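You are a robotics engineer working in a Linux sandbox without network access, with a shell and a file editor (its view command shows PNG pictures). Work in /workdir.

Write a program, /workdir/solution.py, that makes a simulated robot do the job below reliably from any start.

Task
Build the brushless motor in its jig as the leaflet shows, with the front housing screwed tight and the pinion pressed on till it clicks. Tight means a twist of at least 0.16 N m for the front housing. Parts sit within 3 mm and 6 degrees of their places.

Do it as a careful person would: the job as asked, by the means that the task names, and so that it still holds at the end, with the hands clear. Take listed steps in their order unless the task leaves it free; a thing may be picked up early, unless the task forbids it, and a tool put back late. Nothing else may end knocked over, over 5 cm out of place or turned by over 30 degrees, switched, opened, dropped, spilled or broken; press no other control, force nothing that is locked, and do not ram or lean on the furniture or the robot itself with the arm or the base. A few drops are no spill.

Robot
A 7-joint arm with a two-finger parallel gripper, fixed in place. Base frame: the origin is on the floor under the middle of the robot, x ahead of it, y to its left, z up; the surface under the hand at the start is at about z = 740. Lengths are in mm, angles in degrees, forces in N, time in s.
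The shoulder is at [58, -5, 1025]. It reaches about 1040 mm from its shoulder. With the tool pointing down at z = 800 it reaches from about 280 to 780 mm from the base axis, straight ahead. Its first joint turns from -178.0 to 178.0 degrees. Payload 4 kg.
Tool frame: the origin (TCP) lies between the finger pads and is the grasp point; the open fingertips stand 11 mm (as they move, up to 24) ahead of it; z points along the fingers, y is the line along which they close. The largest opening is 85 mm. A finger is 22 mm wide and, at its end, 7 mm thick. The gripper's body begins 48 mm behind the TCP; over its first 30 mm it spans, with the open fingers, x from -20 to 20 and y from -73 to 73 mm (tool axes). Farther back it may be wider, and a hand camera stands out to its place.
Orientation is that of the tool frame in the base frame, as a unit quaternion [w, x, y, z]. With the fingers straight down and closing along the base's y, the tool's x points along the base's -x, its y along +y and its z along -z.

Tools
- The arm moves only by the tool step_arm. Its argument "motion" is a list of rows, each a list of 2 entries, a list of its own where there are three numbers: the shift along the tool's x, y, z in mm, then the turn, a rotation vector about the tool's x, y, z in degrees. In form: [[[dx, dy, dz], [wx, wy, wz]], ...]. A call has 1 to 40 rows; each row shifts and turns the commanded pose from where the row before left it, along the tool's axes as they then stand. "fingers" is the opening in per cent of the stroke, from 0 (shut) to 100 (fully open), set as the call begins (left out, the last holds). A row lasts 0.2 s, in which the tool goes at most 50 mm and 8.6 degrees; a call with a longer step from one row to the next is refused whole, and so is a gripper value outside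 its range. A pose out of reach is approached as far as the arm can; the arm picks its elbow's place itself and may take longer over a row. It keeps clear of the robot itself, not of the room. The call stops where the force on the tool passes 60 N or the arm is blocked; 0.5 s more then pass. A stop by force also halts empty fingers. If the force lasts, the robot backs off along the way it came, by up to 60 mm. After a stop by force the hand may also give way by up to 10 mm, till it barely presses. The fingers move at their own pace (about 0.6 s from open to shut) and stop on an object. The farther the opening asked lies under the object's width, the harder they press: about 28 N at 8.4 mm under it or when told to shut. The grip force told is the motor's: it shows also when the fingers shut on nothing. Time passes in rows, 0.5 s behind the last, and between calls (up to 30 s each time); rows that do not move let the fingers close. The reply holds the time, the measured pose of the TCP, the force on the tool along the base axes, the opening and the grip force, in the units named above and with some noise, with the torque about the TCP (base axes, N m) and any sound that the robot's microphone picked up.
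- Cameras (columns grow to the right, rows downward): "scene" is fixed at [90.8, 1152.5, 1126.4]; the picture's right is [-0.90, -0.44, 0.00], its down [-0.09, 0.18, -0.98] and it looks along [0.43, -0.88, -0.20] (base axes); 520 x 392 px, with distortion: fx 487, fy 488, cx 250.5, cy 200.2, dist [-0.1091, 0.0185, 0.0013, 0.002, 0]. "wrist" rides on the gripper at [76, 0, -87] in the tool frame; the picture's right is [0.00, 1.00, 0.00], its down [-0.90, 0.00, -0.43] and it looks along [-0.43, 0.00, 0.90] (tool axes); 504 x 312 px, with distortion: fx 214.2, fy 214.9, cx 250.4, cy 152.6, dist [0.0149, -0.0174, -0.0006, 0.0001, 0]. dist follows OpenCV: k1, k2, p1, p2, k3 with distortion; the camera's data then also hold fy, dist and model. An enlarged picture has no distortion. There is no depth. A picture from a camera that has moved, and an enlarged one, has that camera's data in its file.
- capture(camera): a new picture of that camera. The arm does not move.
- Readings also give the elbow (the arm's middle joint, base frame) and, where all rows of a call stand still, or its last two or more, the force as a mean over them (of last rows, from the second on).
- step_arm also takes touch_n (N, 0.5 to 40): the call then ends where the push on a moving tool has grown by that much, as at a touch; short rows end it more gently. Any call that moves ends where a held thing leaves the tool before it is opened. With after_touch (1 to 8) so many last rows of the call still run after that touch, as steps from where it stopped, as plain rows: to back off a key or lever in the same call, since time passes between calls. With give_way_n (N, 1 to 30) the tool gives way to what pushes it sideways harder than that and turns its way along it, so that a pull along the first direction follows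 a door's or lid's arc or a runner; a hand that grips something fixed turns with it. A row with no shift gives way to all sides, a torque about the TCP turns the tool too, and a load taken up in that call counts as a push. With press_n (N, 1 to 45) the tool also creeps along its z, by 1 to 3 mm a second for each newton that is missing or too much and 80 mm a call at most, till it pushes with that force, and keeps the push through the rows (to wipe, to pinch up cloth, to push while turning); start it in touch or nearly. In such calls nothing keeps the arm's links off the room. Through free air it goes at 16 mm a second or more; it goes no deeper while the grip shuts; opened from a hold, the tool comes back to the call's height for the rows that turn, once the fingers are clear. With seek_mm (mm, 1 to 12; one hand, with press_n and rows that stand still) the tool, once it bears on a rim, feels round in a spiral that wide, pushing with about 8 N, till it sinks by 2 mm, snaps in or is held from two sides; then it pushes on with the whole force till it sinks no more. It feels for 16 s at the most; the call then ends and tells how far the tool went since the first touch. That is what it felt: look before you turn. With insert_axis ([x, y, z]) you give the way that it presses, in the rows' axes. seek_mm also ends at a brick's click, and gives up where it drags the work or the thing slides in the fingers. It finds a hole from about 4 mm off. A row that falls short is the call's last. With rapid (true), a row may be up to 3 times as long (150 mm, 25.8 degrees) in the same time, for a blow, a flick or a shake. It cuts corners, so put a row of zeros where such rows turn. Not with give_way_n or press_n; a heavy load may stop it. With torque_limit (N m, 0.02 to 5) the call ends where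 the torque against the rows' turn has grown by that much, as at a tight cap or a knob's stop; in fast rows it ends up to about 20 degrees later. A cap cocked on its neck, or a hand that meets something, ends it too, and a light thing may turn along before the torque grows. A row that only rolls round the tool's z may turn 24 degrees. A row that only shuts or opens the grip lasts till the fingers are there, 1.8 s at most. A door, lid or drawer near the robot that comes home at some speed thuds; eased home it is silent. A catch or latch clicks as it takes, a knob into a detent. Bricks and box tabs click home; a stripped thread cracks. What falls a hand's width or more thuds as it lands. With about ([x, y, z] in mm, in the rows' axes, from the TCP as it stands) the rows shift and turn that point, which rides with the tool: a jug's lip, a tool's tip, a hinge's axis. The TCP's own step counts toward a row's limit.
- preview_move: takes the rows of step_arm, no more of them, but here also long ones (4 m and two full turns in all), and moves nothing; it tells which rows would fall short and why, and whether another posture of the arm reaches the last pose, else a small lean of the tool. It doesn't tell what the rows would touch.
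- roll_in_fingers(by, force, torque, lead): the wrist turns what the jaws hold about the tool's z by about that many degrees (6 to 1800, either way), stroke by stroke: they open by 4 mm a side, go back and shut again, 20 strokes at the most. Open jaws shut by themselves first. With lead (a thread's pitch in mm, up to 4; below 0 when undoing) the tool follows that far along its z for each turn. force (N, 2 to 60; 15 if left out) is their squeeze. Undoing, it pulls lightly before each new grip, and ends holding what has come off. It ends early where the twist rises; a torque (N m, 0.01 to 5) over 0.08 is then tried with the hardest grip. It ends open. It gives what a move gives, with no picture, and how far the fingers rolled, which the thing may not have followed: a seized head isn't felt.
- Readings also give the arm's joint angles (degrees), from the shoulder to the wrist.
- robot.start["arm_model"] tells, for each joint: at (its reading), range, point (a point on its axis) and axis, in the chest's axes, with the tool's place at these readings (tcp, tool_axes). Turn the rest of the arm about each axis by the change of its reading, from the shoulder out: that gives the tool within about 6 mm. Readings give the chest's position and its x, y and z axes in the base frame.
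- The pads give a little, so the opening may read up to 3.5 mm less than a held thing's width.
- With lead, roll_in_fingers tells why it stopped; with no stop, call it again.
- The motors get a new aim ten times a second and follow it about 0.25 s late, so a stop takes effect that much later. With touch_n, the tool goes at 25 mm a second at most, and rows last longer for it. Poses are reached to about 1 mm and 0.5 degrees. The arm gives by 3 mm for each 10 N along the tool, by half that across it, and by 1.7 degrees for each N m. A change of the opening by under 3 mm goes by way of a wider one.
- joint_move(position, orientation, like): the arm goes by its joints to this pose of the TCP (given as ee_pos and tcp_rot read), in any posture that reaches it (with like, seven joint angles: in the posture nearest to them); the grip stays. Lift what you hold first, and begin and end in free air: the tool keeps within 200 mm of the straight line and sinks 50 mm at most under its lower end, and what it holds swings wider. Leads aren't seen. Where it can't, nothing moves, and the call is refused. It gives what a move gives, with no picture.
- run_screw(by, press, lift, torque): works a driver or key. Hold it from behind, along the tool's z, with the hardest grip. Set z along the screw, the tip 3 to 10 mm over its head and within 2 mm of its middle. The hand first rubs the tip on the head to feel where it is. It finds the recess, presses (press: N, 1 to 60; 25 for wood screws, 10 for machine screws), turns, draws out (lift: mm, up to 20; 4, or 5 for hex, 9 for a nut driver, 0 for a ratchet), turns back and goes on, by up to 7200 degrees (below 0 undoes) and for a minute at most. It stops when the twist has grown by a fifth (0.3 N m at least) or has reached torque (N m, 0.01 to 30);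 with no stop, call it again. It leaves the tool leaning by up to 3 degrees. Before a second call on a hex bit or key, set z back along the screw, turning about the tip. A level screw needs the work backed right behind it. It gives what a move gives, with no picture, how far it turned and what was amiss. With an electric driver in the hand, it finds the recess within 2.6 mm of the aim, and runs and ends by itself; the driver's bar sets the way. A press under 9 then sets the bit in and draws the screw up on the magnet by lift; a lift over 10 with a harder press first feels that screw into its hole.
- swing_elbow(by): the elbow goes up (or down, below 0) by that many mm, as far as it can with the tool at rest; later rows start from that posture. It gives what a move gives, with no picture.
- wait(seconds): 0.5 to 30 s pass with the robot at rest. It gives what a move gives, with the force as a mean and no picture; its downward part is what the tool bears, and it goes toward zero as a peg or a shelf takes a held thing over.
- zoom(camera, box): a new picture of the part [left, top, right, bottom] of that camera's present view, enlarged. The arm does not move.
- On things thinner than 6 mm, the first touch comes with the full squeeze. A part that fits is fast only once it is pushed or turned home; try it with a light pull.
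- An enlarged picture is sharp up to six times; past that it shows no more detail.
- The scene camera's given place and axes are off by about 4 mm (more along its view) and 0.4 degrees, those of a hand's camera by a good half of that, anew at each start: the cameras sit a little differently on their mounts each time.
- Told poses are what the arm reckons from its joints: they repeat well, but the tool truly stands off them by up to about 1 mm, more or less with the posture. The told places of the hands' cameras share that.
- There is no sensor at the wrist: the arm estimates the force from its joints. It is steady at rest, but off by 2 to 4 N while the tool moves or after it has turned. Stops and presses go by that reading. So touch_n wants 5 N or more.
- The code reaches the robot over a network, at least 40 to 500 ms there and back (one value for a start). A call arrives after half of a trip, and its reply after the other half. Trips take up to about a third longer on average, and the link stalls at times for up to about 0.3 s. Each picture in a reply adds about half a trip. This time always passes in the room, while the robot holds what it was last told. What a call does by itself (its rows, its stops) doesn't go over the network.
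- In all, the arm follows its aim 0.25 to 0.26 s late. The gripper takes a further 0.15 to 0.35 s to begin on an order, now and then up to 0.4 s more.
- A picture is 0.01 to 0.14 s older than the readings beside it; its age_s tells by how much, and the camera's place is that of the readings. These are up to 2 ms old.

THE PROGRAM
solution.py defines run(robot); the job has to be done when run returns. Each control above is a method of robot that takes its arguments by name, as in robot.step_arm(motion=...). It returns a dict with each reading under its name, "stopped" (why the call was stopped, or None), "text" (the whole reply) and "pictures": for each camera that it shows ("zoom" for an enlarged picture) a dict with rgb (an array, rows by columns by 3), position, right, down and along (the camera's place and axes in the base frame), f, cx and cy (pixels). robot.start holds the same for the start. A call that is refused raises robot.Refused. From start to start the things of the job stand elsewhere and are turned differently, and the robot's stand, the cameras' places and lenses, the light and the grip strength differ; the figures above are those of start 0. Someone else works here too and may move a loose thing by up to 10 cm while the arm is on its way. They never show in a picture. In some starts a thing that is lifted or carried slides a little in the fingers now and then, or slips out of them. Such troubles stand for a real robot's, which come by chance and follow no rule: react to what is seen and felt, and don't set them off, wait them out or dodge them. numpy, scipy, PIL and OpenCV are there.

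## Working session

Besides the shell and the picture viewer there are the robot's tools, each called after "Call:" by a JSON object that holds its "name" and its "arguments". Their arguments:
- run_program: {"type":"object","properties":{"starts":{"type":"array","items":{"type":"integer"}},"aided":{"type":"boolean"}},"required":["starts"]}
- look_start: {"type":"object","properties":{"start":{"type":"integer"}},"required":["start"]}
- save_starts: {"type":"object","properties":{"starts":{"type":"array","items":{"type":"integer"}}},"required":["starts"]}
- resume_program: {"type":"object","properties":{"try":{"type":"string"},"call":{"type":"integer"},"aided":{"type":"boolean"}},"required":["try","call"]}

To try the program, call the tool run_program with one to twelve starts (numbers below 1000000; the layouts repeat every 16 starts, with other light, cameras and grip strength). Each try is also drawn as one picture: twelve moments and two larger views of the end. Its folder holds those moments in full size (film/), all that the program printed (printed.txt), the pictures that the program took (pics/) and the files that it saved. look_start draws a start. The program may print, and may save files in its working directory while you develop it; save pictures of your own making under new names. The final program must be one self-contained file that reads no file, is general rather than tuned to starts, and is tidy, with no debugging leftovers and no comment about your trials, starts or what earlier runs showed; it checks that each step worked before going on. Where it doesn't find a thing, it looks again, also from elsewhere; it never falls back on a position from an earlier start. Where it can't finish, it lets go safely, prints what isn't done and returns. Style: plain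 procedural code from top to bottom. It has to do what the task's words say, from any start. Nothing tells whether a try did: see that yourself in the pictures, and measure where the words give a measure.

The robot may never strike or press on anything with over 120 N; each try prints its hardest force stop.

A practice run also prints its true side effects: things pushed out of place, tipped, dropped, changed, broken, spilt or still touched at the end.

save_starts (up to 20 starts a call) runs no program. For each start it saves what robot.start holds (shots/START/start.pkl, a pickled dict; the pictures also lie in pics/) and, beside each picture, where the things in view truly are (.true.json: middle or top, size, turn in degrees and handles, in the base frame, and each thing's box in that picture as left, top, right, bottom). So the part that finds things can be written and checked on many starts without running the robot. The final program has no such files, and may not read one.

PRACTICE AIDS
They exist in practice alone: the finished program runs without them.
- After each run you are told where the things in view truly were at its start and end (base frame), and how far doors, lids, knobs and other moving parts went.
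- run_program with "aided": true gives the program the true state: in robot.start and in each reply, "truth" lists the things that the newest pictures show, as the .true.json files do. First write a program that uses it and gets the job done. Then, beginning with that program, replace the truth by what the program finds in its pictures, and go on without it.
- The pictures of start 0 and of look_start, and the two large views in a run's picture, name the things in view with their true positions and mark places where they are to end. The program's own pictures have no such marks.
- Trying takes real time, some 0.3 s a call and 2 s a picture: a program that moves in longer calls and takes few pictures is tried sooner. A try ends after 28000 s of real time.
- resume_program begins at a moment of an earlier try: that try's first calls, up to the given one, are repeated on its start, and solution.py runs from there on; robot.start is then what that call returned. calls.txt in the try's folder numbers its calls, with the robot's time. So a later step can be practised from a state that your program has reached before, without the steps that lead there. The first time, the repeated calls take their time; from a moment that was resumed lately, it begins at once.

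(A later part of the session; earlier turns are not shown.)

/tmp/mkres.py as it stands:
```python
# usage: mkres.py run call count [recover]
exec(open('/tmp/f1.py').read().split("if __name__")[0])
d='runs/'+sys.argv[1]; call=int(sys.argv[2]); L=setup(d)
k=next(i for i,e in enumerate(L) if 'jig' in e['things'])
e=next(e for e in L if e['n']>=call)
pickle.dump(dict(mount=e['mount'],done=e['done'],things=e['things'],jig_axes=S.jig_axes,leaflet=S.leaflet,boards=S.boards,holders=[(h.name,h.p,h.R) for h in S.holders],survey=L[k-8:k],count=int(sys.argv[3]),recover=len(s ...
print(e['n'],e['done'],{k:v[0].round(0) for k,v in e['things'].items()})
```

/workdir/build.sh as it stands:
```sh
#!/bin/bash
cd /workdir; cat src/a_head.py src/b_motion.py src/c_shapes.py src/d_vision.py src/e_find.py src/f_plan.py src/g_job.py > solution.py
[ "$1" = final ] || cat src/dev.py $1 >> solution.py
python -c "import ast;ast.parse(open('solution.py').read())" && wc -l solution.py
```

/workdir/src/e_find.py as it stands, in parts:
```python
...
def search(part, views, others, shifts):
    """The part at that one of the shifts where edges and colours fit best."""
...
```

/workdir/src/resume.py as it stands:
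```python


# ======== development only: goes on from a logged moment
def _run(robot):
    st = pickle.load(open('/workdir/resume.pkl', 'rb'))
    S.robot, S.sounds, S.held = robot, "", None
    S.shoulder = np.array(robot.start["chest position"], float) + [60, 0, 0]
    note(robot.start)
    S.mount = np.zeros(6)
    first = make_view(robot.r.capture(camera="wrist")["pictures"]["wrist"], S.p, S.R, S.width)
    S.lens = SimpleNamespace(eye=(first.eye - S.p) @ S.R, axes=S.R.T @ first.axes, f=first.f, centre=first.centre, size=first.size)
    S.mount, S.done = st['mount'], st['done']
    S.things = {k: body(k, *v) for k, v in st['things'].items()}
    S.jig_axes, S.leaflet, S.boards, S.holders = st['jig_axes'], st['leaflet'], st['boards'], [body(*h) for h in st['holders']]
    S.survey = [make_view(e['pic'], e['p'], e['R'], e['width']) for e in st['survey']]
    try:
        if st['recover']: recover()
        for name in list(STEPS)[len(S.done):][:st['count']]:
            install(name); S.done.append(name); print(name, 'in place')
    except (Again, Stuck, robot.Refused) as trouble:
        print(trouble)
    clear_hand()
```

```bash
cd /workdir && cat > /tmp/k1.py <<'EOF'
import re,glob,sys,numpy as np
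for d in sorted(sum([glob.glob(a) for a in sys.argv[1:]],[])):
    out=[];last=None;plan=''
    for l in open(d+'/dev.txt'):
        m=re.search(r'plan_grasp <([a-z ]+) .*tilt ([\d.]+).* s 0.[1-9].*<grip w (\d+) slant (\d+)',l)
        if m: plan='%s(t%.0f w%s s%s)'%(m[1].split()[-1][:3],float(m[2]),m[3],m[4]) if float(m[2])>1 else m[1].split()[-1][:3]
        m=re.search(r' (pick|see_hold) .*held <([a-z ]+) (\[.*?\]) tilt ([\d.]+).*world.*err(\[.*?\])',l)
        if m:
            p=np.array(eval(m[3]))
            if m[1]=='pick': last=p; out.append(plan)
            else: 
                dd=np.linalg.norm(p-last); last=p
                if dd>1.8: out.append('~%.0f'%dd)
        if 'pick RAISED' in l and 'slipped' in l: out.append(plan+' SLIP@pick')
        if re.search('(aim_over_jig|set_down) RAISED.*slipped',l): out.append('SLIP')
        if 'DROP' in l: out.append('v')
    print(d[5:],' '.join(out))
EOF
python /tmp/k1.py 'runs/023*' 'runs/019*'
```

```text
019_start212 dis v dis(t45 w16 s1) dis sta v sta rot v rot(t90 w5 s36) fan v fan hou v hou(t90 w45 s36) hou sin v sin(t28 w58 s13) pin v pin
019_start213 dis v sta v sta rot SLIP@pick rot v fan v hou hou(t90 w45 s36) hou sin v sin pin v pin
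019_start214 dis(t18 w16 s13) v dis sta v sta(t90 w35 s15) sta rot v rot fan v fan(t169 w30 s52) SLIP@pick hou v sin v pin v
019_start215 dis v dis sta v sta rot rot(t90 w5 s28) SLIP rot(t90 w5 s28) fan v fan hou v sin v pin v
019_start216 dis v dis sta v sta SLIP sta rot v rot(t74 w19 s0) rot(t90 w5 s28) fan v fan(t180 w30 s20) fan(t93 w30 s39) fan hou v hou sin v sin pin v
019_start217 dis v dis(t35 w16 s31) SLIP dis sta v sta(t90 w35 s36) sta rot v rot(t48 w5 s38) fan v fan hou v hou(t58 w45 s0) hou sin v pin v pin(t90 w20 s15) pin SLIP pin(t180 w20 s38) pin(t90 w20 s36) pin
019_start218 dis(t18 w16 s12) dis v dis sta v sta rot v rot(t90 w19 s0) rot(t90 w19 s0) rot(t90 w19 s0) rot(t90 w19 s0) rot(t90 w19 s0) rot(t90 w19 s0) rot(t90 w19 s0) rot(t90 w19 s0) rot(t90 w19 s0) SLIP@pick rot(t90 w19 s0) SLIP@pick rot(t90 w19 s28) rot(t90 w5 s28) fan v fan hou(t90 w45 s15) hou v hou(t90 w45 s15) hou(t90 w45 s36) hou sin v sin pin pin(t90 w20 s15) pin(t90 w20 s36) SLIP pin
019_start219 dis v sta v sta rot v rot(t90 w5 s0) rot(t90 w5 s28) fan v fan(t180 w30 s20) fan(t90 w30 s36) fan hou v hou(t139 w45 s11) hou(t90 w45 s36) hou sin v pin v pin(t90 w16 s0) pin(t90 w20 s36) pin
019_start220 dis v dis(t44 w16 s36) sta v sta SLIP sta(t90 w44 s0) sta(t90 w35 s36) sta rot v fan v hou v hou(t90 w45 s15) SLIP hou hou sin v sin(t26 w58 s26) pin v pin
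019_start221 dis v dis(t127 w34 s1) dis sta v sta(t90 w35 s15) sta rot v rot(t84 w19 s21) rot(t90 w5 s28) fan v hou v hou(t90 w45 s0) hou(t90 w45 s36) hou sin v pin v pin(t90 w20 s15) pin(t90 w20 s36) pin
023_start222 dis v dis sta v sta(t90 w35 s15) sta rot v rot(t90 w19 s0) rot(t90 w5 s28) fan v hou v hou(t6 w45 s6) sin v sin pin v
023_start223 dis v sta v sta(t90 w35 s28) sta rot v rot(t90 w5 s0) rot(t90 w5 s28) SLIP@pick rot(t90 w5 s28) fan v fan hou v hou(t90 w45 s15) hou(t90 w45 s36) hou sin v sin pin v pin(t180 w20 s30) pin(t90 w20 s36) pin
023_start224 dis v sta v sta rot v rot(t90 w5 s28) fan v fan hou v hou(t82 w45 s28) hou sin v pin v
023_start225 dis v dis sta v sta(t90 w44 s0) sta(t90 w35 s36) sta rot v rot(t90 w5 s28) fan v fan(t20 w30 s7) fan fan fan hou v hou SLIP hou sin v sin pin v pin(t90 w20 s0) pin(t90 w20 s36) pin
023_start226 dis v dis sta sta v sta rot v rot(t90 w5 s15) rot(t90 w5 s28) fan v fan hou v hou(t180 w45 s38) hou(t90 w45 s36) hou sin v sin(t23 w58 s23) pin v
023_start227 dis v dis sta v sta(t90 w35 s15) sta rot(t90 w19 s0) rot(t90 w5 s28) v rot(t90 w5 s0) rot(t90 w5 s28) SLIP rot(t90 w5 s28) fan v fan(t90 w30 s36) fan hou v hou(t27 w45 s27) sin v pin v pin(t62 w20 s0) pin(t90 w20 s28) pin
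023_start228 dis v sta v sta rot v rot(t90 w5 s28) fan v fan hou v hou(t56 w45 s41) sin v sin(t49 w58 s34) pin pin
023_start229 dis v sta sta(t90 w35 s15) sta SLIP sta rot v rot(t90 w5 s0) rot(t90 w5 s28) SLIP@pick rot(t90 w5 s28) SLIP@pick rot(t87 w5 s57) SLIP rot(t90 w5 s52) fan v fan(t180 w30 s46) fan(t90 w30 s28) fan hou v hou(t82 w45 s28) hou sin v pin v pin
023_start230 dis(t19 w16 s13) v dis(t54 w16 s16) dis sta v sta(t76 w35 s22) sta rot v rot(t90 w19 s0) rot(t90 w5 s28) fan v fan(t159 w30 s16) fan(t90 w30 s36) fan hou v sin v pin v pin(t90 w20 s36) pin
023_start231 dis v dis sta v sta rot v rot(t90 w5 s0) rot(t90 w5 s28) fan v fan hou v hou(t90 w45 s28) hou sin v sin(t20 w58 s15) pin v pin(t90 w20 s28) pin
023_start232 dis dis sta v sta rot v rot(t90 w5 s28) fan v fan hou v hou(t18 w45 s14) sin v pin v pin
023_start233 dis v dis(t45 w16 s31) sta v rot v rot(t90 w5 s0) rot(t90 w5 s28) fan v fan(t50 w30 s35) hou v hou(t7 w45 s7) sin SLIP@pick sin v sin(t27 w58 s27) pin v pin
```

```bash
cd /workdir && cat > solution.py <<'EOF'
import numpy as np, cv2
from scipy.spatial.transform import Rotation
def run(robot):
    r = robot.start
    w,x,y,z = r['tcp_rot']; R = Rotation.from_quat([x,y,z,w]).as_matrix()
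    up = (R.T @ [0,0,1.0])
    ims=[]
    for k in range(9):
        p = robot.zoom(camera='wrist', box=[150,130,350,254])
        t = [t for t in p['truth'] if t['name']=='rotor']
        print(k, r['ee_pos'], r['grip_width'], r['finger_force'], t and (t[0]['centre'], t[0]['tilt']), r['stopped'])
        ims.append(cv2.resize(p['pictures']['zoom']['rgb'][:,:,::-1],(504,312)))
        r = robot.step_arm(motion=[[(up*(2 if k<5 else 6)).tolist(),[0,0,0]]])
    cv2.imwrite('m.png', np.vstack([np.hstack(ims[i:i+3]) for i in (0,3,6)]))
EOF
```

```text
(no output)
```

Call:
{"name": "resume_program", "arguments": {"try": "023_start229", "call": 400, "aided": true}}

```text
start 229: the program ran to its end; ended at 695 s after 18 calls; force stops 0; side effects: none; picture: runs/024_start229/film.png
truly, at the start (base frame, mm): sensor disc middle [704.0, 176.0, 756.0], turned 4.0 degrees; stator middle [622.0, 169.0, 770.0], turned 49.0 degrees; rotor middle [666.0, -398.0, 777.0], turned 32.0 degrees; cooling fan middle [545.0, -330.0, 761.0], turned -90.0 degrees; heat sink middle [716.0, -13.0, 753.0], turned 174.0 degrees; front housing middle [637.0, -255.0, 776.0], turned -90.0 degrees; brass pinion middle [639.0, -319.0, 756.0], turned -151.0 degrees; stator board middle [627.0, 129.0, 744.0], turned -87.0 degrees
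truly, at the end (base frame, mm): stator middle [596.0, -80.0, 800.0], turned 109.0 degrees; rotor middle [482.0, -141.0, 750.0], turned 163.0 degrees; cooling fan middle [545.0, -330.0, 761.0], turned -90.0 degrees; heat sink middle [716.0, -13.0, 753.0], turned 174.0 degrees; front housing middle [637.0, -255.0, 776.0], turned -90.0 degrees; brass pinion middle [639.0, -319.0, 756.0], turned -151.0 degrees; motor jig middle [595.0, -80.0, 765.0], turned -90.0 degrees; rotor board middle [595.0, -290.0, 751.0], turned -90.0 degrees; stator board middle [627.0, 129.0, 744.0], turned -87.0 degrees; motor leaflet middle [863.0, -84.0, 873.0], turned -90.0 degrees
0 [473.9, -171.3, 768.4] 4.8 33.3 ([484.0, -139.0, 750.0], 90) None
1 [474.0, -171.2, 770.3] 4.8 33.0 ([485.0, -139.0, 752.0], 90) None
2 [474.0, -171.4, 772.1] 4.8 33.4 ([485.0, -139.0, 753.0], 90) None
3 [473.7, -171.5, 773.9] 4.8 33.2 ([484.0, -140.0, 756.0], 90) None
4 [473.9, -171.8, 776.3] 4.8 33.5 ([485.0, -140.0, 758.0], 90) None
5 [473.6, -171.8, 778.3] 4.8 33.4 ([484.0, -140.0, 760.0], 90) None
6 [474.0, -171.9, 784.2] 4.8 33.1 ([485.0, -140.0, 766.0], 90) None
7 [473.8, -171.7, 790.4] 3.1 1.9 ([482.0, -141.0, 750.0], 90) None
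8 [473.8, -171.2, 792.0] 0.0 29.3 ([482.0, -141.0, 750.0], 90) stopped in row 1: the held thing left the tool; the commanded pose is now the measured one
```

```bash
cd /workdir && ./build.sh && rm -f pics/a.png && cp runs/024_start229/m.png pics/a.png && python /tmp/k1.py 'runs/018*' 'runs/017*'
```

```text
1747 solution.py
017_start0 dis v dis sta v sta rot v rot(t59 w19 s0) rot(t90 w5 s28)
017_start1 dis v dis sta v sta(t90 w44 s0) SLIP@pick sta(t90 w34 s0) sta(t90 w35 s36) sta SLIP sta
017_start10 dis(t18 w16 s11) v dis sta v rot v rot(t90 w19 s0) rot(t90 w5 s28)
017_start11 dis v dis(t36 w16 s24) sta v sta rot v rot(t90 w5 s28)
017_start2 dis v dis sta sta v sta rot v
017_start3 dis v dis sta v sta(t90 w35 s28) sta rot(t90 w19 s0) rot(t90 w5 s28) v
017_start4 dis v dis(t43 w16 s5) dis sta v sta(t17 w35 s17) rot v rot fan v hou v hou(t78 w45 s24) hou sin v pin v pin(t180 w20 s20) pin(t61 w20 s46)
017_start5 dis v dis sta v sta rot v rot(t90 w19 s0) rot(t90 w5 s28)
017_start6 dis(t18 w16 s13) v dis sta v sta rot v rot(t90 w5 s0)
017_start7 dis v dis sta v sta(t90 w35 s36) sta rot v rot(t90 w19 s0) rot(t90 w5 s28) fan v fan hou v hou(t90 w45 s36) hou sin v sin(t10 w58 s25) SLIP@pick sin sin sin(t1 w58 s1) sin(t1 w58 s1) sin sin pin v pin(t180 w20 s38) pin(t90 w20 s28) pin
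017_start8 dis v dis(t128 w34 s0) dis sta v sta
017_start9 dis v dis sta v sta SLIP sta(t90 w35 s15) SLIP sta(t90 w35 s28) sta
018_start200 dis sta rot fan hou sin pin
018_start201 dis sta rot fan hou sin pin
018_start202 dis(t18 w16 s11) sta rot fan hou(t90 w45 s15) hou sin pin
018_start203 dis ~3 sta rot fan hou sin pin
018_start204 dis sta ~5 rot fan hou ~17 hou
018_start205 dis sta rot ~11 fan hou sin pin SLIP
018_start206 dis sta rot fan hou sin SLIP sin pin
018_start207 dis sta rot SLIP rot(t90 w19 s0) rot(t90 w5 s28) fan hou sin pin
018_start208 dis sta rot fan hou sin pin
018_start209 dis sta rot fan hou sin pin ~9
018_start210 dis sta sta rot fan hou sin pin
018_start211 dis sta SLIP sta(t90 w35 s15) sta SLIP sta(t90 w35 s36) sta SLIP sta(t90 w35 s36) sta ~13 rot(t90 w19 s0) SLIP rot(t90 w5 s0) rot(t90 w5 s28) ~2 fan hou sin ~5 pin
```

View /workdir/pics/a.png

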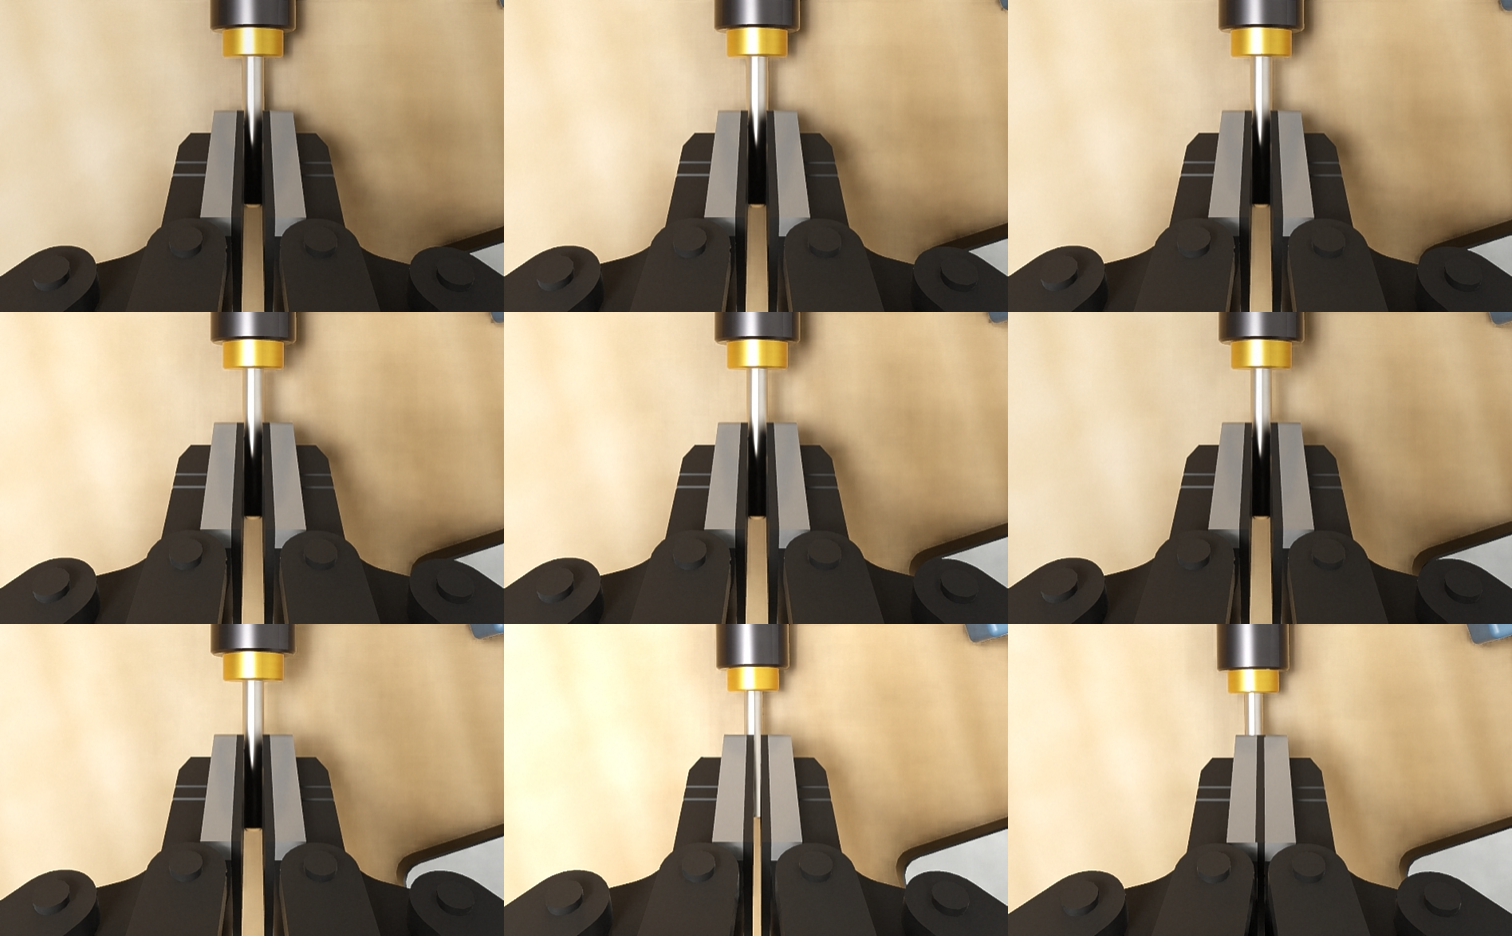

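```bash
cd /workdir && ./build.sh src/resume.py; for s in 227:"heat sink" 228:"sensor disc" 229:"heat sink"; do n=${s%%:*}; p=${s#*:}; echo == $n; grep -A5 "DROP $p" runs/023_start$n/dev.txt | cut -c1-100; done
```

```text
1769 solution.py
== 227
1685.8 DROP heat sink t 0.87 height 131
1687.6    #902 step_arm {'fingers': 0.0} [594.8, 72.6, 963.3] F [0.7, 0.0, -2.4] Mz -0.19 w 0.0 29.7
1689.7    #903 step_arm {'fingers': 76.94117647058825} [594.8, 72.6, 963.3] F [1.7, 0.7, -1.5] Mz -0
1691.6 insert RAISED Again('the heat sink slipped out of the fingers')
1696.0    #907 zoom 207
1696.0 build_near [594.5, 69.1, 740.1] -> False  
== 228
 124.5 DROP sensor disc t 0.75 height 67
 126.1    #56 step_arm {'fingers': 0.0} [601.8, 221.6, 889.5] F [0.5, -0.7, -0.9] Mz -0.02 w 0.0 25.
 127.8    #57 step_arm {'fingers': 27.294117647058822} [601.8, 221.6, 889.5] F [-0.2, -0.6, -1.1] Mz
 129.4 insert RAISED Again('the sensor disc slipped out of the fingers')
 133.0    #60 zoom 15
 133.0 build_near [595.3, 220.3, 740.0] -> True  
== 229
1733.9 DROP heat sink t 0.47 height 94
1735.5    #972 step_arm {'fingers': 0.0} [640.3, -51.4, 925.9] F [-0.6, 0.9, -1.4] Mz 0.17 w 0.0 28.
1737.4    #973 step_arm {'fingers': 77.05882352941177} [640.3, -51.4, 925.9] F [-0.7, 0.6, -1.9] Mz 
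1739.2 insert RAISED Again('the heat sink slipped out of the fingers')
1743.5    #977 zoom 219
1743.5 build_near [594.2, -79.6, 740.2] -> True  
```

```bash
cd /workdir && OMP_NUM_THREADS=1 python /tmp/mkres.py 023_start227 903 2 recover
```

```text
907 ['sensor disc', 'stator', 'rotor', 'cooling fan', 'front housing'] {'jig': array([594.,  69., 740.]), 'sensor disc': array([595.,  69., 773.]), 'pinion': array([ 619., -188.,  746.]), 'front housing': array([594.,  69., 784.]), 'cooling fan': array([594.,  68., 824.]), 'rotor': array([595.,  68., 784.]), 'heat sink': array([591.,  65., 740.]), 'stator': array([595.,  69., 778.])}
```

Call:
{"name": "resume_program", "arguments": {"try": "023_start227", "call": 903, "aided": true}}

```text
start 227: the program ran to its end; ended at 1883 s after 103 calls; force stops 0; side effects: none; picture: runs/025_start227/film.png
truly, at the start (base frame, mm): sensor disc middle [633.0, 367.0, 756.0], turned -112.0 degrees; stator middle [431.0, 241.0, 762.0], turned 73.0 degrees; rotor middle [444.0, -139.0, 750.0], turned 99.0 degrees; cooling fan middle [552.0, -217.0, 761.0], turned -79.0 degrees; heat sink middle [554.0, 237.0, 761.0], turned -73.0 degrees; front housing middle [628.0, -126.0, 776.0], turned -79.0 degrees; brass pinion middle [619.0, -187.0, 756.0], turned 161.0 degrees; motor jig middle [595.0, 70.0, 765.0], turned -90.0 degrees; stator board middle [595.0, 280.0, 744.0], turned -90.0 degrees; motor leaflet middle [850.0, 72.0, 873.0], turned -88.0 degrees; rotor board middle [593.0, -168.0, 751.0], turned -79.0 degrees
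truly, at the end (base frame, mm): heat sink middle [595.0, 70.0, 790.0], turned -151.0 degrees; front housing middle [595.0, 70.0, 812.0], turned -53.0 degrees; brass pinion middle [595.0, 70.0, 852.0], turned -172.0 degrees; motor jig middle [595.0, 70.0, 765.0], turned -90.0 degrees; rotor board middle [593.0, -168.0, 751.0], turned -79.0 degrees; stator board middle [596.0, 282.0, 744.0], turned -90.0 degrees; motor leaflet middle [850.0, 72.0, 873.0], turned -88.0 degrees
heat sink in place
pinion in place
```

```bash
cd /workdir && OMP_NUM_THREADS=1 python /tmp/mkres.py 023_start228 57 1 recover
```

```text
60 [] {'jig': array([595., 220., 740.]), 'sensor disc': array([602., 221., 740.]), 'pinion': array([633., -55., 746.]), 'stator': array([688., 466., 745.]), 'front housing': array([638.,  44., 747.]), 'rotor': array([455., 359., 745.]), 'heat sink': array([351., 374., 745.]), 'cooling fan': array([547., -47., 746.])}
```

Call:
{"name": "resume_program", "arguments": {"try": "023_start228", "call": 57, "aided": true}}

```text
start 228: the program ran to its end; ended at 351 s after 116 calls; force stops 0; side effects: none; picture: runs/026_start228/film.png
truly, at the start (base frame, mm): sensor disc middle [699.0, 244.0, 748.0], turned 40.0 degrees; stator middle [686.0, 464.0, 770.0], turned -103.0 degrees; rotor middle [452.0, 360.0, 777.0], turned 95.0 degrees; cooling fan middle [547.0, -53.0, 761.0], turned -87.0 degrees; heat sink middle [347.0, 376.0, 753.0], turned 59.0 degrees; front housing middle [637.0, 43.0, 776.0], turned -105.0 degrees; brass pinion middle [632.0, -56.0, 756.0], turned -87.0 degrees; motor jig middle [595.0, 220.0, 765.0], turned -90.0 degrees; stator board middle [612.0, 437.0, 744.0], turned -88.0 degrees; rotor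 board middle [594.0, -10.0, 751.0], turned -87.0 degrees; motor leaflet middle [858.0, 237.0, 873.0], turned -89.0 degrees
truly, at the end (base frame, mm): sensor disc middle [595.0, 220.0, 782.0], turned -31.0 degrees; stator middle [686.0, 464.0, 770.0], turned -103.0 degrees; rotor middle [452.0, 360.0, 777.0], turned 95.0 degrees; cooling fan middle [547.0, -53.0, 761.0], turned -87.0 degrees; heat sink middle [347.0, 376.0, 753.0], turned 59.0 degrees; front housing middle [637.0, 43.0, 776.0], turned -105.0 degrees; brass pinion middle [632.0, -56.0, 756.0], turned -87.0 degrees; motor jig middle [595.0, 220.0, 765.0], turned -90.0 degrees; rotor board middle [594.0, -10.0, 751.0], turned -87.0 degrees; stator board middle [612.0, 437.0, 744.0], turned -88.0 degrees; motor leaflet middle [858.0, 237.0, 873.0], turned -89.0 degrees
the sensor disc is no longer where it was; looking again
sensor disc in place
```

```bash
cd /workdir && OMP_NUM_THREADS=1 python /tmp/mkres.py 023_start229 973 2 recover
```

```text
977 ['sensor disc', 'stator', 'rotor', 'cooling fan', 'front housing'] {'jig': array([594., -80., 740.]), 'stator': array([594., -79., 778.]), 'sensor disc': array([595., -80., 775.]), 'pinion': array([ 640., -320.,  746.]), 'front housing': array([594., -80., 784.]), 'rotor': array([595., -79., 784.]), 'heat sink': array([637., -59., 740.]), 'cooling fan': array([595., -78., 825.])}
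```

Call:
{"name": "resume_program", "arguments": {"try": "023_start229", "call": 973, "aided": true}}

```text
start 229: the program ran to its end; ended at 2107 s after 269 calls; force stops 0; side effects: mot sink on the floor; picture: runs/027_start229/film.png
truly, at the start (base frame, mm): sensor disc middle [704.0, 176.0, 756.0], turned 4.0 degrees; stator middle [622.0, 169.0, 770.0], turned 49.0 degrees; rotor middle [666.0, -398.0, 777.0], turned 32.0 degrees; cooling fan middle [545.0, -330.0, 761.0], turned -90.0 degrees; heat sink middle [716.0, -13.0, 753.0], turned 174.0 degrees; front housing middle [637.0, -255.0, 776.0], turned -90.0 degrees; brass pinion middle [639.0, -319.0, 756.0], turned -151.0 degrees; stator board middle [627.0, 129.0, 744.0], turned -87.0 degrees
truly, at the end (base frame, mm): sensor disc middle [595.0, -80.0, 782.0], turned -33.0 degrees; stator middle [595.0, -80.0, 800.0], turned 69.0 degrees; rotor middle [436.0, -128.0, 749.0], turned -13.0 degrees; cooling fan middle [563.0, -126.0, 762.0], turned -58.0 degrees; front housing middle [742.0, -179.0, 762.0], turned -20.0 degrees; brass pinion middle [639.0, -319.0, 756.0], turned -151.0 degrees; motor jig middle [595.0, -80.0, 765.0], turned -90.0 degrees; stator board middle [627.0, 129.0, 744.0], turned -87.0 degrees; rotor board middle [595.0, -290.0, 751.0], turned -90.0 degrees; motor leaflet middle [863.0, -84.0, 873.0], turned -90.0 degrees
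the heat sink slipped out of the fingers; looking again
the jig isn't where it was; looking again
the jig isn't where it was; looking again
the jig isn't where it was; looking again
the jig isn't where it was; looking again
the jig isn't where it was; looking again
the jig isn't where it was; looking again
the hand was stopped on its way; looking again
the heat sink slipped out of the fingers; looking again
the heat sink is nowhere to be seen
```

```bash
cd /workdir && cut -c1-250 runs/027_start229/dev.txt | head -70
```

```text
1661.2    #4 zoom 0
1661.2 build_near [594.2, -79.6, 740.2] -> False  
1670.1    #6 zoom 1
1673.1    #9 zoom 2
1678.4    #13 zoom 3
1678.4 find_jig -4.46 -> [None,None]  
1678.4 check_jig  -> None (1.6s) 
1688.5    #16 zoom 4
1694.3    #20 zoom 5
1694.3 inspect heat sink -> None (17.7s) 
1717.9    #23 zoom 6
1717.9 candidates heat sink -> [<heat sink [672.3, -71.6, 758.5] tilt 177.9 b102 s 0.39 err[6.3, 1.4, -4.5] t23 y-152>]  
1722.6    #26 zoom 7
1726.9    #30 zoom 8
1726.9 inspect heat sink -> <heat sink [664.9, -72.6, 763.4] tilt 23.6 b-1 s 0.86 err[-1.1, 0.4, 0.4] t23 y-152> (4.5s) 
1726.9 locate heat sink -> <heat sink [664.9, -72.6, 763.4] tilt 23.6 b-1 s 0.86 err[-1.1, 0.4, 0.4] t23 y-152> (22.7s) 
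1726.9 plan_grasp <heat sink [664.9, -72.6, 763.4] tilt 23.6 b-1 s 0.86 err[-1.1, 0.4, 0.4] t23 y-152> -> <grip w 58 slant 14 roll -11 open 74 cost 11> (1.6s) 
1726.9    #31 step_arm {'fingers': 87.05882352941177} [666.2, -63.7, 870.2] F [1.0, 2.4, 1.7] Mz 0.02 w 74.3 0.0 q [-5, 49, 1, 63, -1, 67, -45]
1737.0    #33 zoom 9
1737.0 find_again <heat sink [664.9, -72.6, 763.4] tilt 23.6 b-1 s 0.86 err[-1.1, 0.4, 0.4] t23 y-152> -> <heat sink [665.1, -72.4, 763.5] tilt 23.7 b-1 s 0.79 err[-0.9, 0.6, 0.5] t23 y-152>  
1741.7    #39 step_arm {'touch_n': 7} [672.0, -71.8, 783.6] F [-1.3, -2.6, 0.0] Mz -0.1 w 74.3 0.0 q [-5, 68, -1, 40, 4, 86, -11]
1744.3    #40 zoom 10
1744.3 find_again <heat sink [665.1, -72.4, 763.5] tilt 23.7 b-1 s 0.79 err[-0.9, 0.6, 0.5] t23 y-152> -> <heat sink [665.6, -72.6, 763.7] tilt 23.7 b-1 s 0.82 err[-0.4, 0.4, 0.7] t23 y-152>  
1748.8    #46 step_arm {'fingers': 0.0} [673.0, -72.5, 784.1] F [-0.6, -2.0, -0.6] Mz 0.04 w 58.0 35.7 q [-5, 68, -1, 39, 4, 86, -12]
1751.0    #47 step_arm {'touch_n': 8} [673.2, -72.6, 806.9] F [1.4, 1.3, -0.8] Mz -0.03 w 48.3 0.8 q [-5, 67, -1, 38, 4, 88, -12]
1752.8 pick  -> None  held <heat sink [-2.4, 0.0, 21.5] tilt 169.9 b0 s 0.00> world <heat sink [665.7, -72.8, 786.5] tilt 23.7 b-2 s 0.00 err[-0.3, -0.8, 18.5] t9 y-155>
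1752.8    #48 step_arm {} [673.3, -72.6, 807.2] F [-0.5, 0.7, 1.8] Mz 0.05 w 0.0 28.2 q [-5, 67, -1, 39, 4, 88, -12] stopped in row 1: the held thing left the tool; the commanded pose is now the measured one
1754.0    #49 step_arm {'fingers': 66.23529411764706} [673.2, -72.6, 806.6] F [-1.8, 1.1, 1.2] Mz 0.15 w 56.1 0.0 q [-5, 67, -1, 39, 4, 88, -12]
1755.8 aim_over_jig RAISED Again('the heat sink slipped out of the fingers')
1755.8 insert RAISED Again('the heat sink slipped out of the fingers')
1763.1    #52 zoom 11
1763.1 build_near [594.2, -79.6, 740.2] -> False  
1768.9    #54 zoom 12
1772.8    #57 zoom 13
1778.3    #61 zoom 14
1778.3 find_jig -4.46 -> [None,None]  
1778.3 check_jig  -> None (1.8s) 
1783.6    #64 zoom 15
1789.1    #68 zoom 16
1789.1 inspect heat sink -> <heat sink [664.9, -72.2, 763.2] tilt 23.4 b-1 s 0.85 err[-1.1, -0.2, 0.2] t23 y-153> (4.9s) 
1789.1 locate heat sink -> <heat sink [664.9, -72.2, 763.2] tilt 23.4 b-1 s 0.85 err[-1.1, -0.2, 0.2] t23 y-153> (4.9s) 
1789.1 plan_grasp <heat sink [664.9, -72.2, 763.2] tilt 23.4 b-1 s 0.85 err[-1.1, -0.2, 0.2] t23 y-153> -> <grip w 58 slant 14 roll -11 open 74 cost 12>  
1789.1    #69 step_arm {'fingers': 87.05882352941177} [666.9, -63.0, 870.4] F [-0.8, -1.3, 2.5] Mz 0.04 w 73.9 0.1 q [-5, 49, 2, 63, -1, 68, -90]
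1802.9    #72 zoom 17
1802.9 find_again <heat sink [664.9, -72.2, 763.2] tilt 23.4 b-1 s 0.85 err[-1.1, -0.2, 0.2] t23 y-153> -> <heat sink [665.2, -71.8, 763.3] tilt 23.5 b-1 s 0.83 err[-0.8, 0.2, 0.3] t23 y-153>  
1804.9    #75 step_arm {'touch_n': 7} [672.8, -70.8, 784.2] F [1.5, -0.9, 1.7] Mz -0.06 w 73.9 0.0 q [-5, 68, 0, 40, 4, 85, -11]
1807.6    #76 zoom 18
1807.6 find_again <heat sink [665.2, -71.8, 763.3] tilt 23.5 b-1 s 0.83 err[-0.8, 0.2, 0.3] t23 y-153> -> <heat sink [665.5, -72.0, 763.5] tilt 23.6 b-1 s 0.83 err[-0.5, -0.0, 0.5] t23 y-153>  
1812.2    #82 step_arm {'fingers': 0.0} [672.8, -71.9, 784.4] F [1.8, -0.7, 1.2] Mz -0.11 w 58.0 35.3 q [-5, 68, 0, 40, 4, 85, -11]
1814.3    #83 step_arm {'touch_n': 8} [673.0, -71.6, 806.9] F [-1.0, 1.5, -0.1] Mz -0.01 w 58.0 35.6 q [-5, 66, 0, 39, 4, 88, -11]
1816.1 pick  -> None  held <heat sink [-2.3, 0.0, 22.0] tilt 169.7 b0 s 0.00> world <heat sink [665.7, -71.8, 786.1] tilt 23.5 b-1 s 0.00 err[-0.3, 0.2, 0.1] t23 y-153>
1823.9    #88 zoom 19
1823.9 see_hold <> -> True  held <heat sink [-2.7, 0.2, 21.7] tilt 169.5 b-1 s 0.00> world <heat sink [549.7, -73.4, 885.0] tilt 0.4 b8 s 0.00 err[-0.3, 0.6, -0.0] t0 y-147>
1823.9 find_again <front housing [594.3, -79.8, 812.3] tilt 0.2 b-5 s 0.00 err[-147.7, 99.2, 50.3] t90 y-20> -> <front housing [594.2, -79.4, 812.3] tilt 0.2 b-5 s 0.18 err[-147.8, 99.6, 50.3] t90 y-20>  
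1823.9 aim_over_jig RAISED Again("the jig isn't where it was")
1823.9 insert RAISED Again("the jig isn't where it was")
1828.3    #91 zoom 20
1828.3 build_near [594.2, -79.6, 740.2] -> False  
1834.2    #93 zoom 21
1837.3    #96 zoom 22
1842.5    #100 zoom 23
1842.5 find_jig -4.46 -> [None,None]  
1842.5 check_jig  -> None (1.6s) 
1847.3    #103 zoom 24
1847.3 see_hold <> -> True  held <heat sink [-2.8, 0.7, 21.6] tilt 169.7 b-1 s 0.00> world <heat sink [589.1, -35.8, 884.5] tilt 0.4 b93 s 0.00 err[-0.9, 0.2, 0.5] t1 y134>
1847.3 find_again <front housing [594.3, -79.8, 812.3] tilt 0.2 b-5 s 0.00 err[-147.7, 99.2, 50.3] t90 y-20> -> <front housing [594.6, -80.3, 812.3] tilt 0.2 b-5 s 0.25 err[-147.4, 98.7, 50.3] t90 y-20>  
1847.3 aim_over_jig RAISED Again("the jig isn't where it was")
1847.3 insert RAISED Again("the jig isn't where it was")
1851.4    #106 zoom 25
1851.4 build_near [594.2, -79.6, 740.2] -> False  
```

View /workdir/runs/027_start229/film.png

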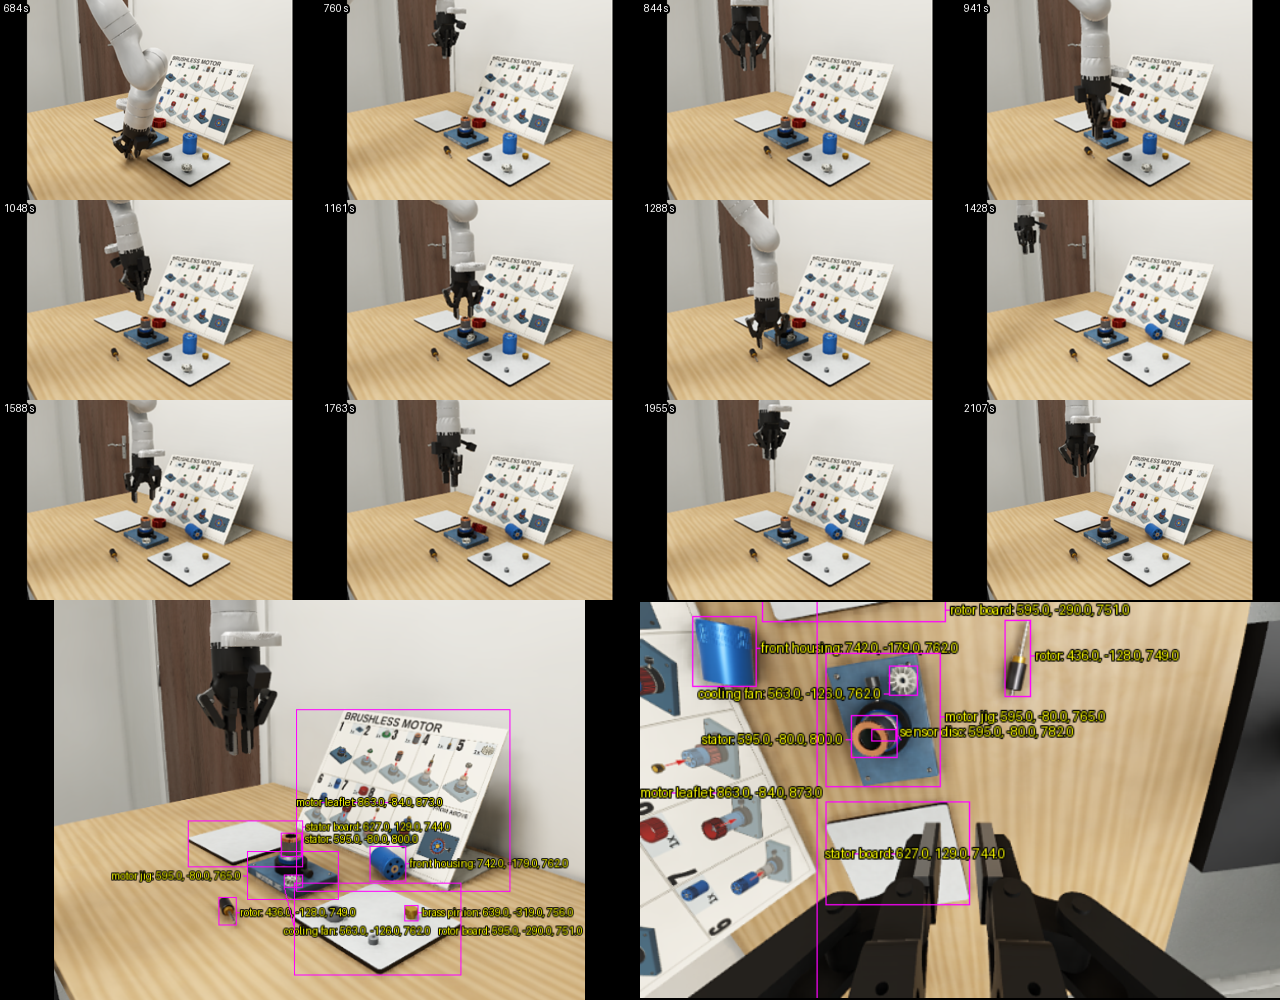

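```bash
cd /workdir && grep -v zoom runs/027_start229/dev.txt | cut -c1-330 | grep -B6 -A12 "hand was stopped" | head -60
```

```text
1925.3 aim_over_jig RAISED Again("the jig isn't where it was")
1925.3 insert RAISED Again("the jig isn't where it was")
1930.0 build_near [594.2, -79.6, 740.2] -> False  
1940.3 find_jig -4.46 -> [None,None]  
1940.3 check_jig  -> None (1.7s) 
1940.3    #176 joint_move {'position': [588.0687282925882, -125.64157983223946, 973.9146300919638]} [588.2, -128.6, 975.9] F [-2.6, 1.6, 0.7] Mz 0.19 w 8.4 2.6 q [-12, 34, 0, 72, 4, 73, -88] stopped: the held thing left the tool; the commanded pose is now the measured one
1942.8 aim_over_jig RAISED Again('the hand was stopped on its way')
1942.8 insert RAISED Again('the hand was stopped on its way')
1942.8    #177 step_arm {} [588.0, -128.9, 975.7] F [-2.3, 2.1, 1.0] Mz 0.2 w 0.0 27.2 q [-12, 34, 0, 72, 4, 73, -88] heard: thud
1943.7    #178 step_arm {'fingers': 19.294117647058822} [588.0, -128.9, 975.7] F [-2.0, 2.1, 0.9] Mz 0.22 w 16.0 0.0 q [-12, 34, 0, 72, 4, 73, -88] heard: thud
1947.6 build_near [594.2, -79.6, 740.2] -> False  
1958.3 find_jig -4.46 -> [None,None]  
1958.3 check_jig  -> None (1.8s) 
1969.5 inspect heat sink -> None (19.7s) 
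1997.5 candidates heat sink -> []  
2004.1 candidates heat sink -> []  
2038.0 candidates heat sink -> [] (2.0s) 
2060.3 candidates heat sink -> [] (1.5s) 
2071.5 look_at_build heat sink -> None  
2075.6 inspect heat sink -> None (101.5s) 
```

```bash
cd /workdir && ls && wc -l src/*.py && cat build.sh && cat src/a_head.py src/b_motion.py
```

```text
build.sh
ev.sh
lib0.py
mont.py
pics
resume.pkl
runs
shots
solution.py
src
start0
vlib.py
   10 src/a_head.py
  185 src/b_motion.py
  130 src/c_shapes.py
  186 src/d_vision.py
   62 src/dev.py
  241 src/e_find.py
  317 src/f_plan.py
  616 src/g_job.py
   22 src/resume.py
   55 src/stress.py
 1824 total
#!/bin/bash
cd /workdir; cat src/a_head.py src/b_motion.py src/c_shapes.py src/d_vision.py src/e_find.py src/f_plan.py src/g_job.py > solution.py
[ "$1" = final ] || cat src/dev.py $1 >> solution.py
python -c "import ast;ast.parse(open('solution.py').read())" && wc -l solution.py
"""Builds the brushless motor in its jig, in the order of the leaflet."""
import copy
import itertools
from types import SimpleNamespace

import cv2
import numpy as np
from scipy.spatial import cKDTree
from scipy.spatial.transform import Rotation

UP = np.array([0.0, 0.0, 1.0])
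DOWN = np.diag([-1.0, 1.0, -1.0])
STILL = [[0, 0, 0], [0, 0, 0]]
UPPER_ARM, FOREARM, HAND = 420.8, 314.4, 309.5
TABLE = 740.0

S = SimpleNamespace()


    """A step went wrong in a way that a new look and a new try may mend."""


class Stuck(Exception):
    """The job can't be carried on."""


# ---------------------------------------------------------------- geometry

def unit(v):
    return np.asarray(v, float) / max(np.linalg.norm(v), 1e-9)


def turn(axis, degrees):
    return Rotation.from_rotvec(unit(axis) * np.radians(degrees)).as_matrix()


def turn_onto(a, b):
    """The shortest rotation that takes direction a to direction b."""
    axis = np.cross(a, b)
    if np.linalg.norm(axis) < 1e-9:
        axis = np.cross(a, [0.6, 0.8, 0.01])
    return turn(axis, angle(a, b))


def angle(a, b):
    return np.degrees(np.arctan2(np.linalg.norm(np.cross(a, b)), np.dot(a, b)))


def heading(degrees):
    return np.array([np.cos(np.radians(degrees)), np.sin(np.radians(degrees)), 0.0])


def bearing(v):
    return np.degrees(np.arctan2(v[1], v[0]))


def wrap(degrees):
    return (degrees + 180.0) % 360.0 - 180.0


def at_height(p, z):
    return np.array([p[0], p[1], z], float)


def flat_distance(a, b):
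    return float(np.hypot(a[0] - b[0], a[1] - b[1]))


# ---------------------------------------------------------------- the arm

def posture(p, R):
    """Joint angles for a tool pose with the elbow up, or None if it is out of easy reach."""
    wrist = p - HAND * R[:, 2] - S.shoulder
    span = np.linalg.norm(wrist)
    if not 260 < span < UPPER_ARM + FOREARM - 9 or np.hypot(*wrist[:2]) < 120:
        return None
    j1 = bearing(wrist)
    j4 = np.arccos((span ** 2 - UPPER_ARM ** 2 - FOREARM ** 2) / (2 * UPPER_ARM * FOREARM))
    j2 = np.arccos(wrist[2] / span) - np.arctan2(FOREARM * np.sin(j4), UPPER_ARM + FOREARM * np.cos(j4))
    W = (turn(UP, j1) @ turn([0, 1, 0], np.degrees(j2 + j4))).T @ R
    j5, j6 = -bearing(W[:, 2]), angle(W[:, 2], UP)
    j7 = wrap(180 - bearing([-W[2, 0], W[2, 1]]))
    return np.array([j1, np.degrees(j2), 0.0, np.degrees(j4), j5, j6, j7])


def reachable(p, R):
    q = posture(p, R)
    return q is not None and abs(q[4]) < 100 and 10 < q[5] < 111 and abs(q[6]) < 166


def tool_pose(place, roll):
    """Fingers straight down over a place, with the last joint at the angle roll."""
    return turn(UP, bearing(place - S.shoulder) + roll - 180) @ DOWN


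def note(reply, free=False):
    """Takes in a reply; keeps an estimate of the commanded pose, from which the next rows count."""
    S.reply = reply
    w, x, y, z = reply["tcp_rot"]
    S.p, S.R = np.array(reply["ee_pos"], float), Rotation.from_quat([x, y, z, w]).as_matrix()
    S.width = reply["grip_width"]
    S.sounds += " ".join(line for line in reply["text"].splitlines() if line.startswith("heard"))
    if free and not reply["stopped"] and np.linalg.norm(S.p - S.aim_p) < 2.5:
        S.aim_p = S.aim_p + 0.25 * (S.p - S.aim_p)
        S.aim_R = S.aim_R @ Rotation.from_rotvec(0.25 * Rotation.from_matrix(S.aim_R.T @ S.R).as_rotvec()).as_matrix()
    else:
        S.aim_p, S.aim_R = S.p.copy(), S.R.copy()
    return reply


def lean_and_yaw(p, R):
    """Splits an orientation into a lean and a yaw that is unwound as the last joint is."""
    lean = turn_onto(-UP, R[:, 2])
    yaw, out = bearing((lean.T @ R @ DOWN)[:, 0]), bearing(p - S.shoulder)
    q = posture(within_reach(p, R), R)
    near = out - 180 + (wrap(yaw - out + 180) if q is None else q[6])
    return Rotation.from_matrix(lean).as_rotvec(degrees=True), near + wrap(yaw - near)


def within_reach(p, R):
    """The place p, drawn toward the shoulder as far as the arm's length needs."""
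    wrist = p - HAND * R[:, 2] - S.shoulder
    over = np.hypot(*wrist[:2]) - np.sqrt(max((UPPER_ARM + FOREARM - 12) ** 2 - wrist[2] ** 2, 0))
    return p - max(over, 0) * heading(bearing(wrist))


def between(start, end, step, lean_step, yaw_step):
    """Poses on a straight line, or on an arc round the robot if the way is long, that keep the last joint off its stop."""
    (lean0, yaw0), (lean1, yaw1) = lean_and_yaw(*start), lean_and_yaw(*end)
    if abs(wrap(yaw1 - yaw0)) < 10:
        yaw1 = yaw0 + wrap(yaw1 - yaw0)
    sweep = bearing(end[0] - S.shoulder) - bearing(start[0] - S.shoulder)
    sweep *= abs(sweep) > 45
    a, b = start[0] - S.shoulder, turn(UP, -sweep) @ (end[0] - S.shoulder)
    length = np.linalg.norm(b - a) + np.radians(abs(sweep)) * max(np.hypot(*a[:2]), np.hypot(*b[:2]))
    n = np.ceil(max(1, length / step, np.linalg.norm(lean1 - lean0) / lean_step, abs(yaw1 - yaw0) / yaw_step))
    return [(S.shoulder + turn(UP, t * sweep) @ (a + t * (b - a)),
             Rotation.from_rotvec(lean0 + t * (lean1 - lean0), degrees=True).as_matrix()
             @ turn(UP, yaw0 + t * (yaw1 - yaw0)) @ DOWN) for t in np.arange(1, n + 1) / n]


def move(p, R=None, step=25.0, **options):
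    """Moves the tool on a straight line; returns False if it was stopped on the way."""
    p, R = np.array(p, float), S.aim_R if R is None else R
    poses = between((S.aim_p, S.aim_R), (p, R), step, min(5, step), min(6, 2 * step))
    for first in range(0, len(poses), 40):
        rows = []
        for p1, R1 in poses[first:first + 40]:
            shift = S.aim_R.T @ (p1 - S.aim_p)
            twist = Rotation.from_matrix(S.aim_R.T @ R1).as_rotvec(degrees=True)
            rows.append([shift.tolist(), twist.tolist()])
            S.aim_p, S.aim_R = p1, R1
        stopped = note(S.robot.step_arm(motion=rows, **options), free=True)["stopped"]
        if stopped and S.held is None and "left the tool" in stopped:
            return move(p, R, step, **options)
        if stopped:
            return False
    return np.linalg.norm(S.p - p) < 4


def jump(p, R):
    """Goes to a pose by the joints, with the elbow up; returns False if it didn't get there."""
    q = posture(p, R)
    if q is None:
        return move(p, R)
    try:
        S.aim_p, S.aim_R = p, R
        quaternion = np.roll(Rotation.from_matrix(R).as_quat(), 1)
        note(S.robot.joint_move(position=p.tolist(), orientation=quaternion.tolist(), like=q.tolist()), free=True)
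    except S.robot.Refused:
        S.aim_p, S.aim_R = S.p, S.R
        return move(p, R)
    return not S.reply["stopped"] and np.linalg.norm(S.p - p) < 4


def fly(p, R):
    """Goes to a pose by the joints, in stages that keep close to the way."""
    return all(jump(within_reach(*pose), pose[1]) for pose in between((S.aim_p, S.aim_R), (p, R), 140, 20, 360))


def settle(p, R=None):
    """Goes to a pose close by and takes out what the joints' friction leaves over."""
    R = S.aim_R if R is None else R
    move(p, R, step=6)
    for _ in range(4):
        if flat_distance(S.p, p) < 0.3 or S.reply["stopped"]:
            break
        move(S.aim_p + 0.7 * at_height(p - S.p, 0), R)


def set_fingers(width):
    note(S.robot.step_arm(motion=[STILL] * 3, fingers=float(np.clip(width / 0.85, 0, 100))), free=True)
```

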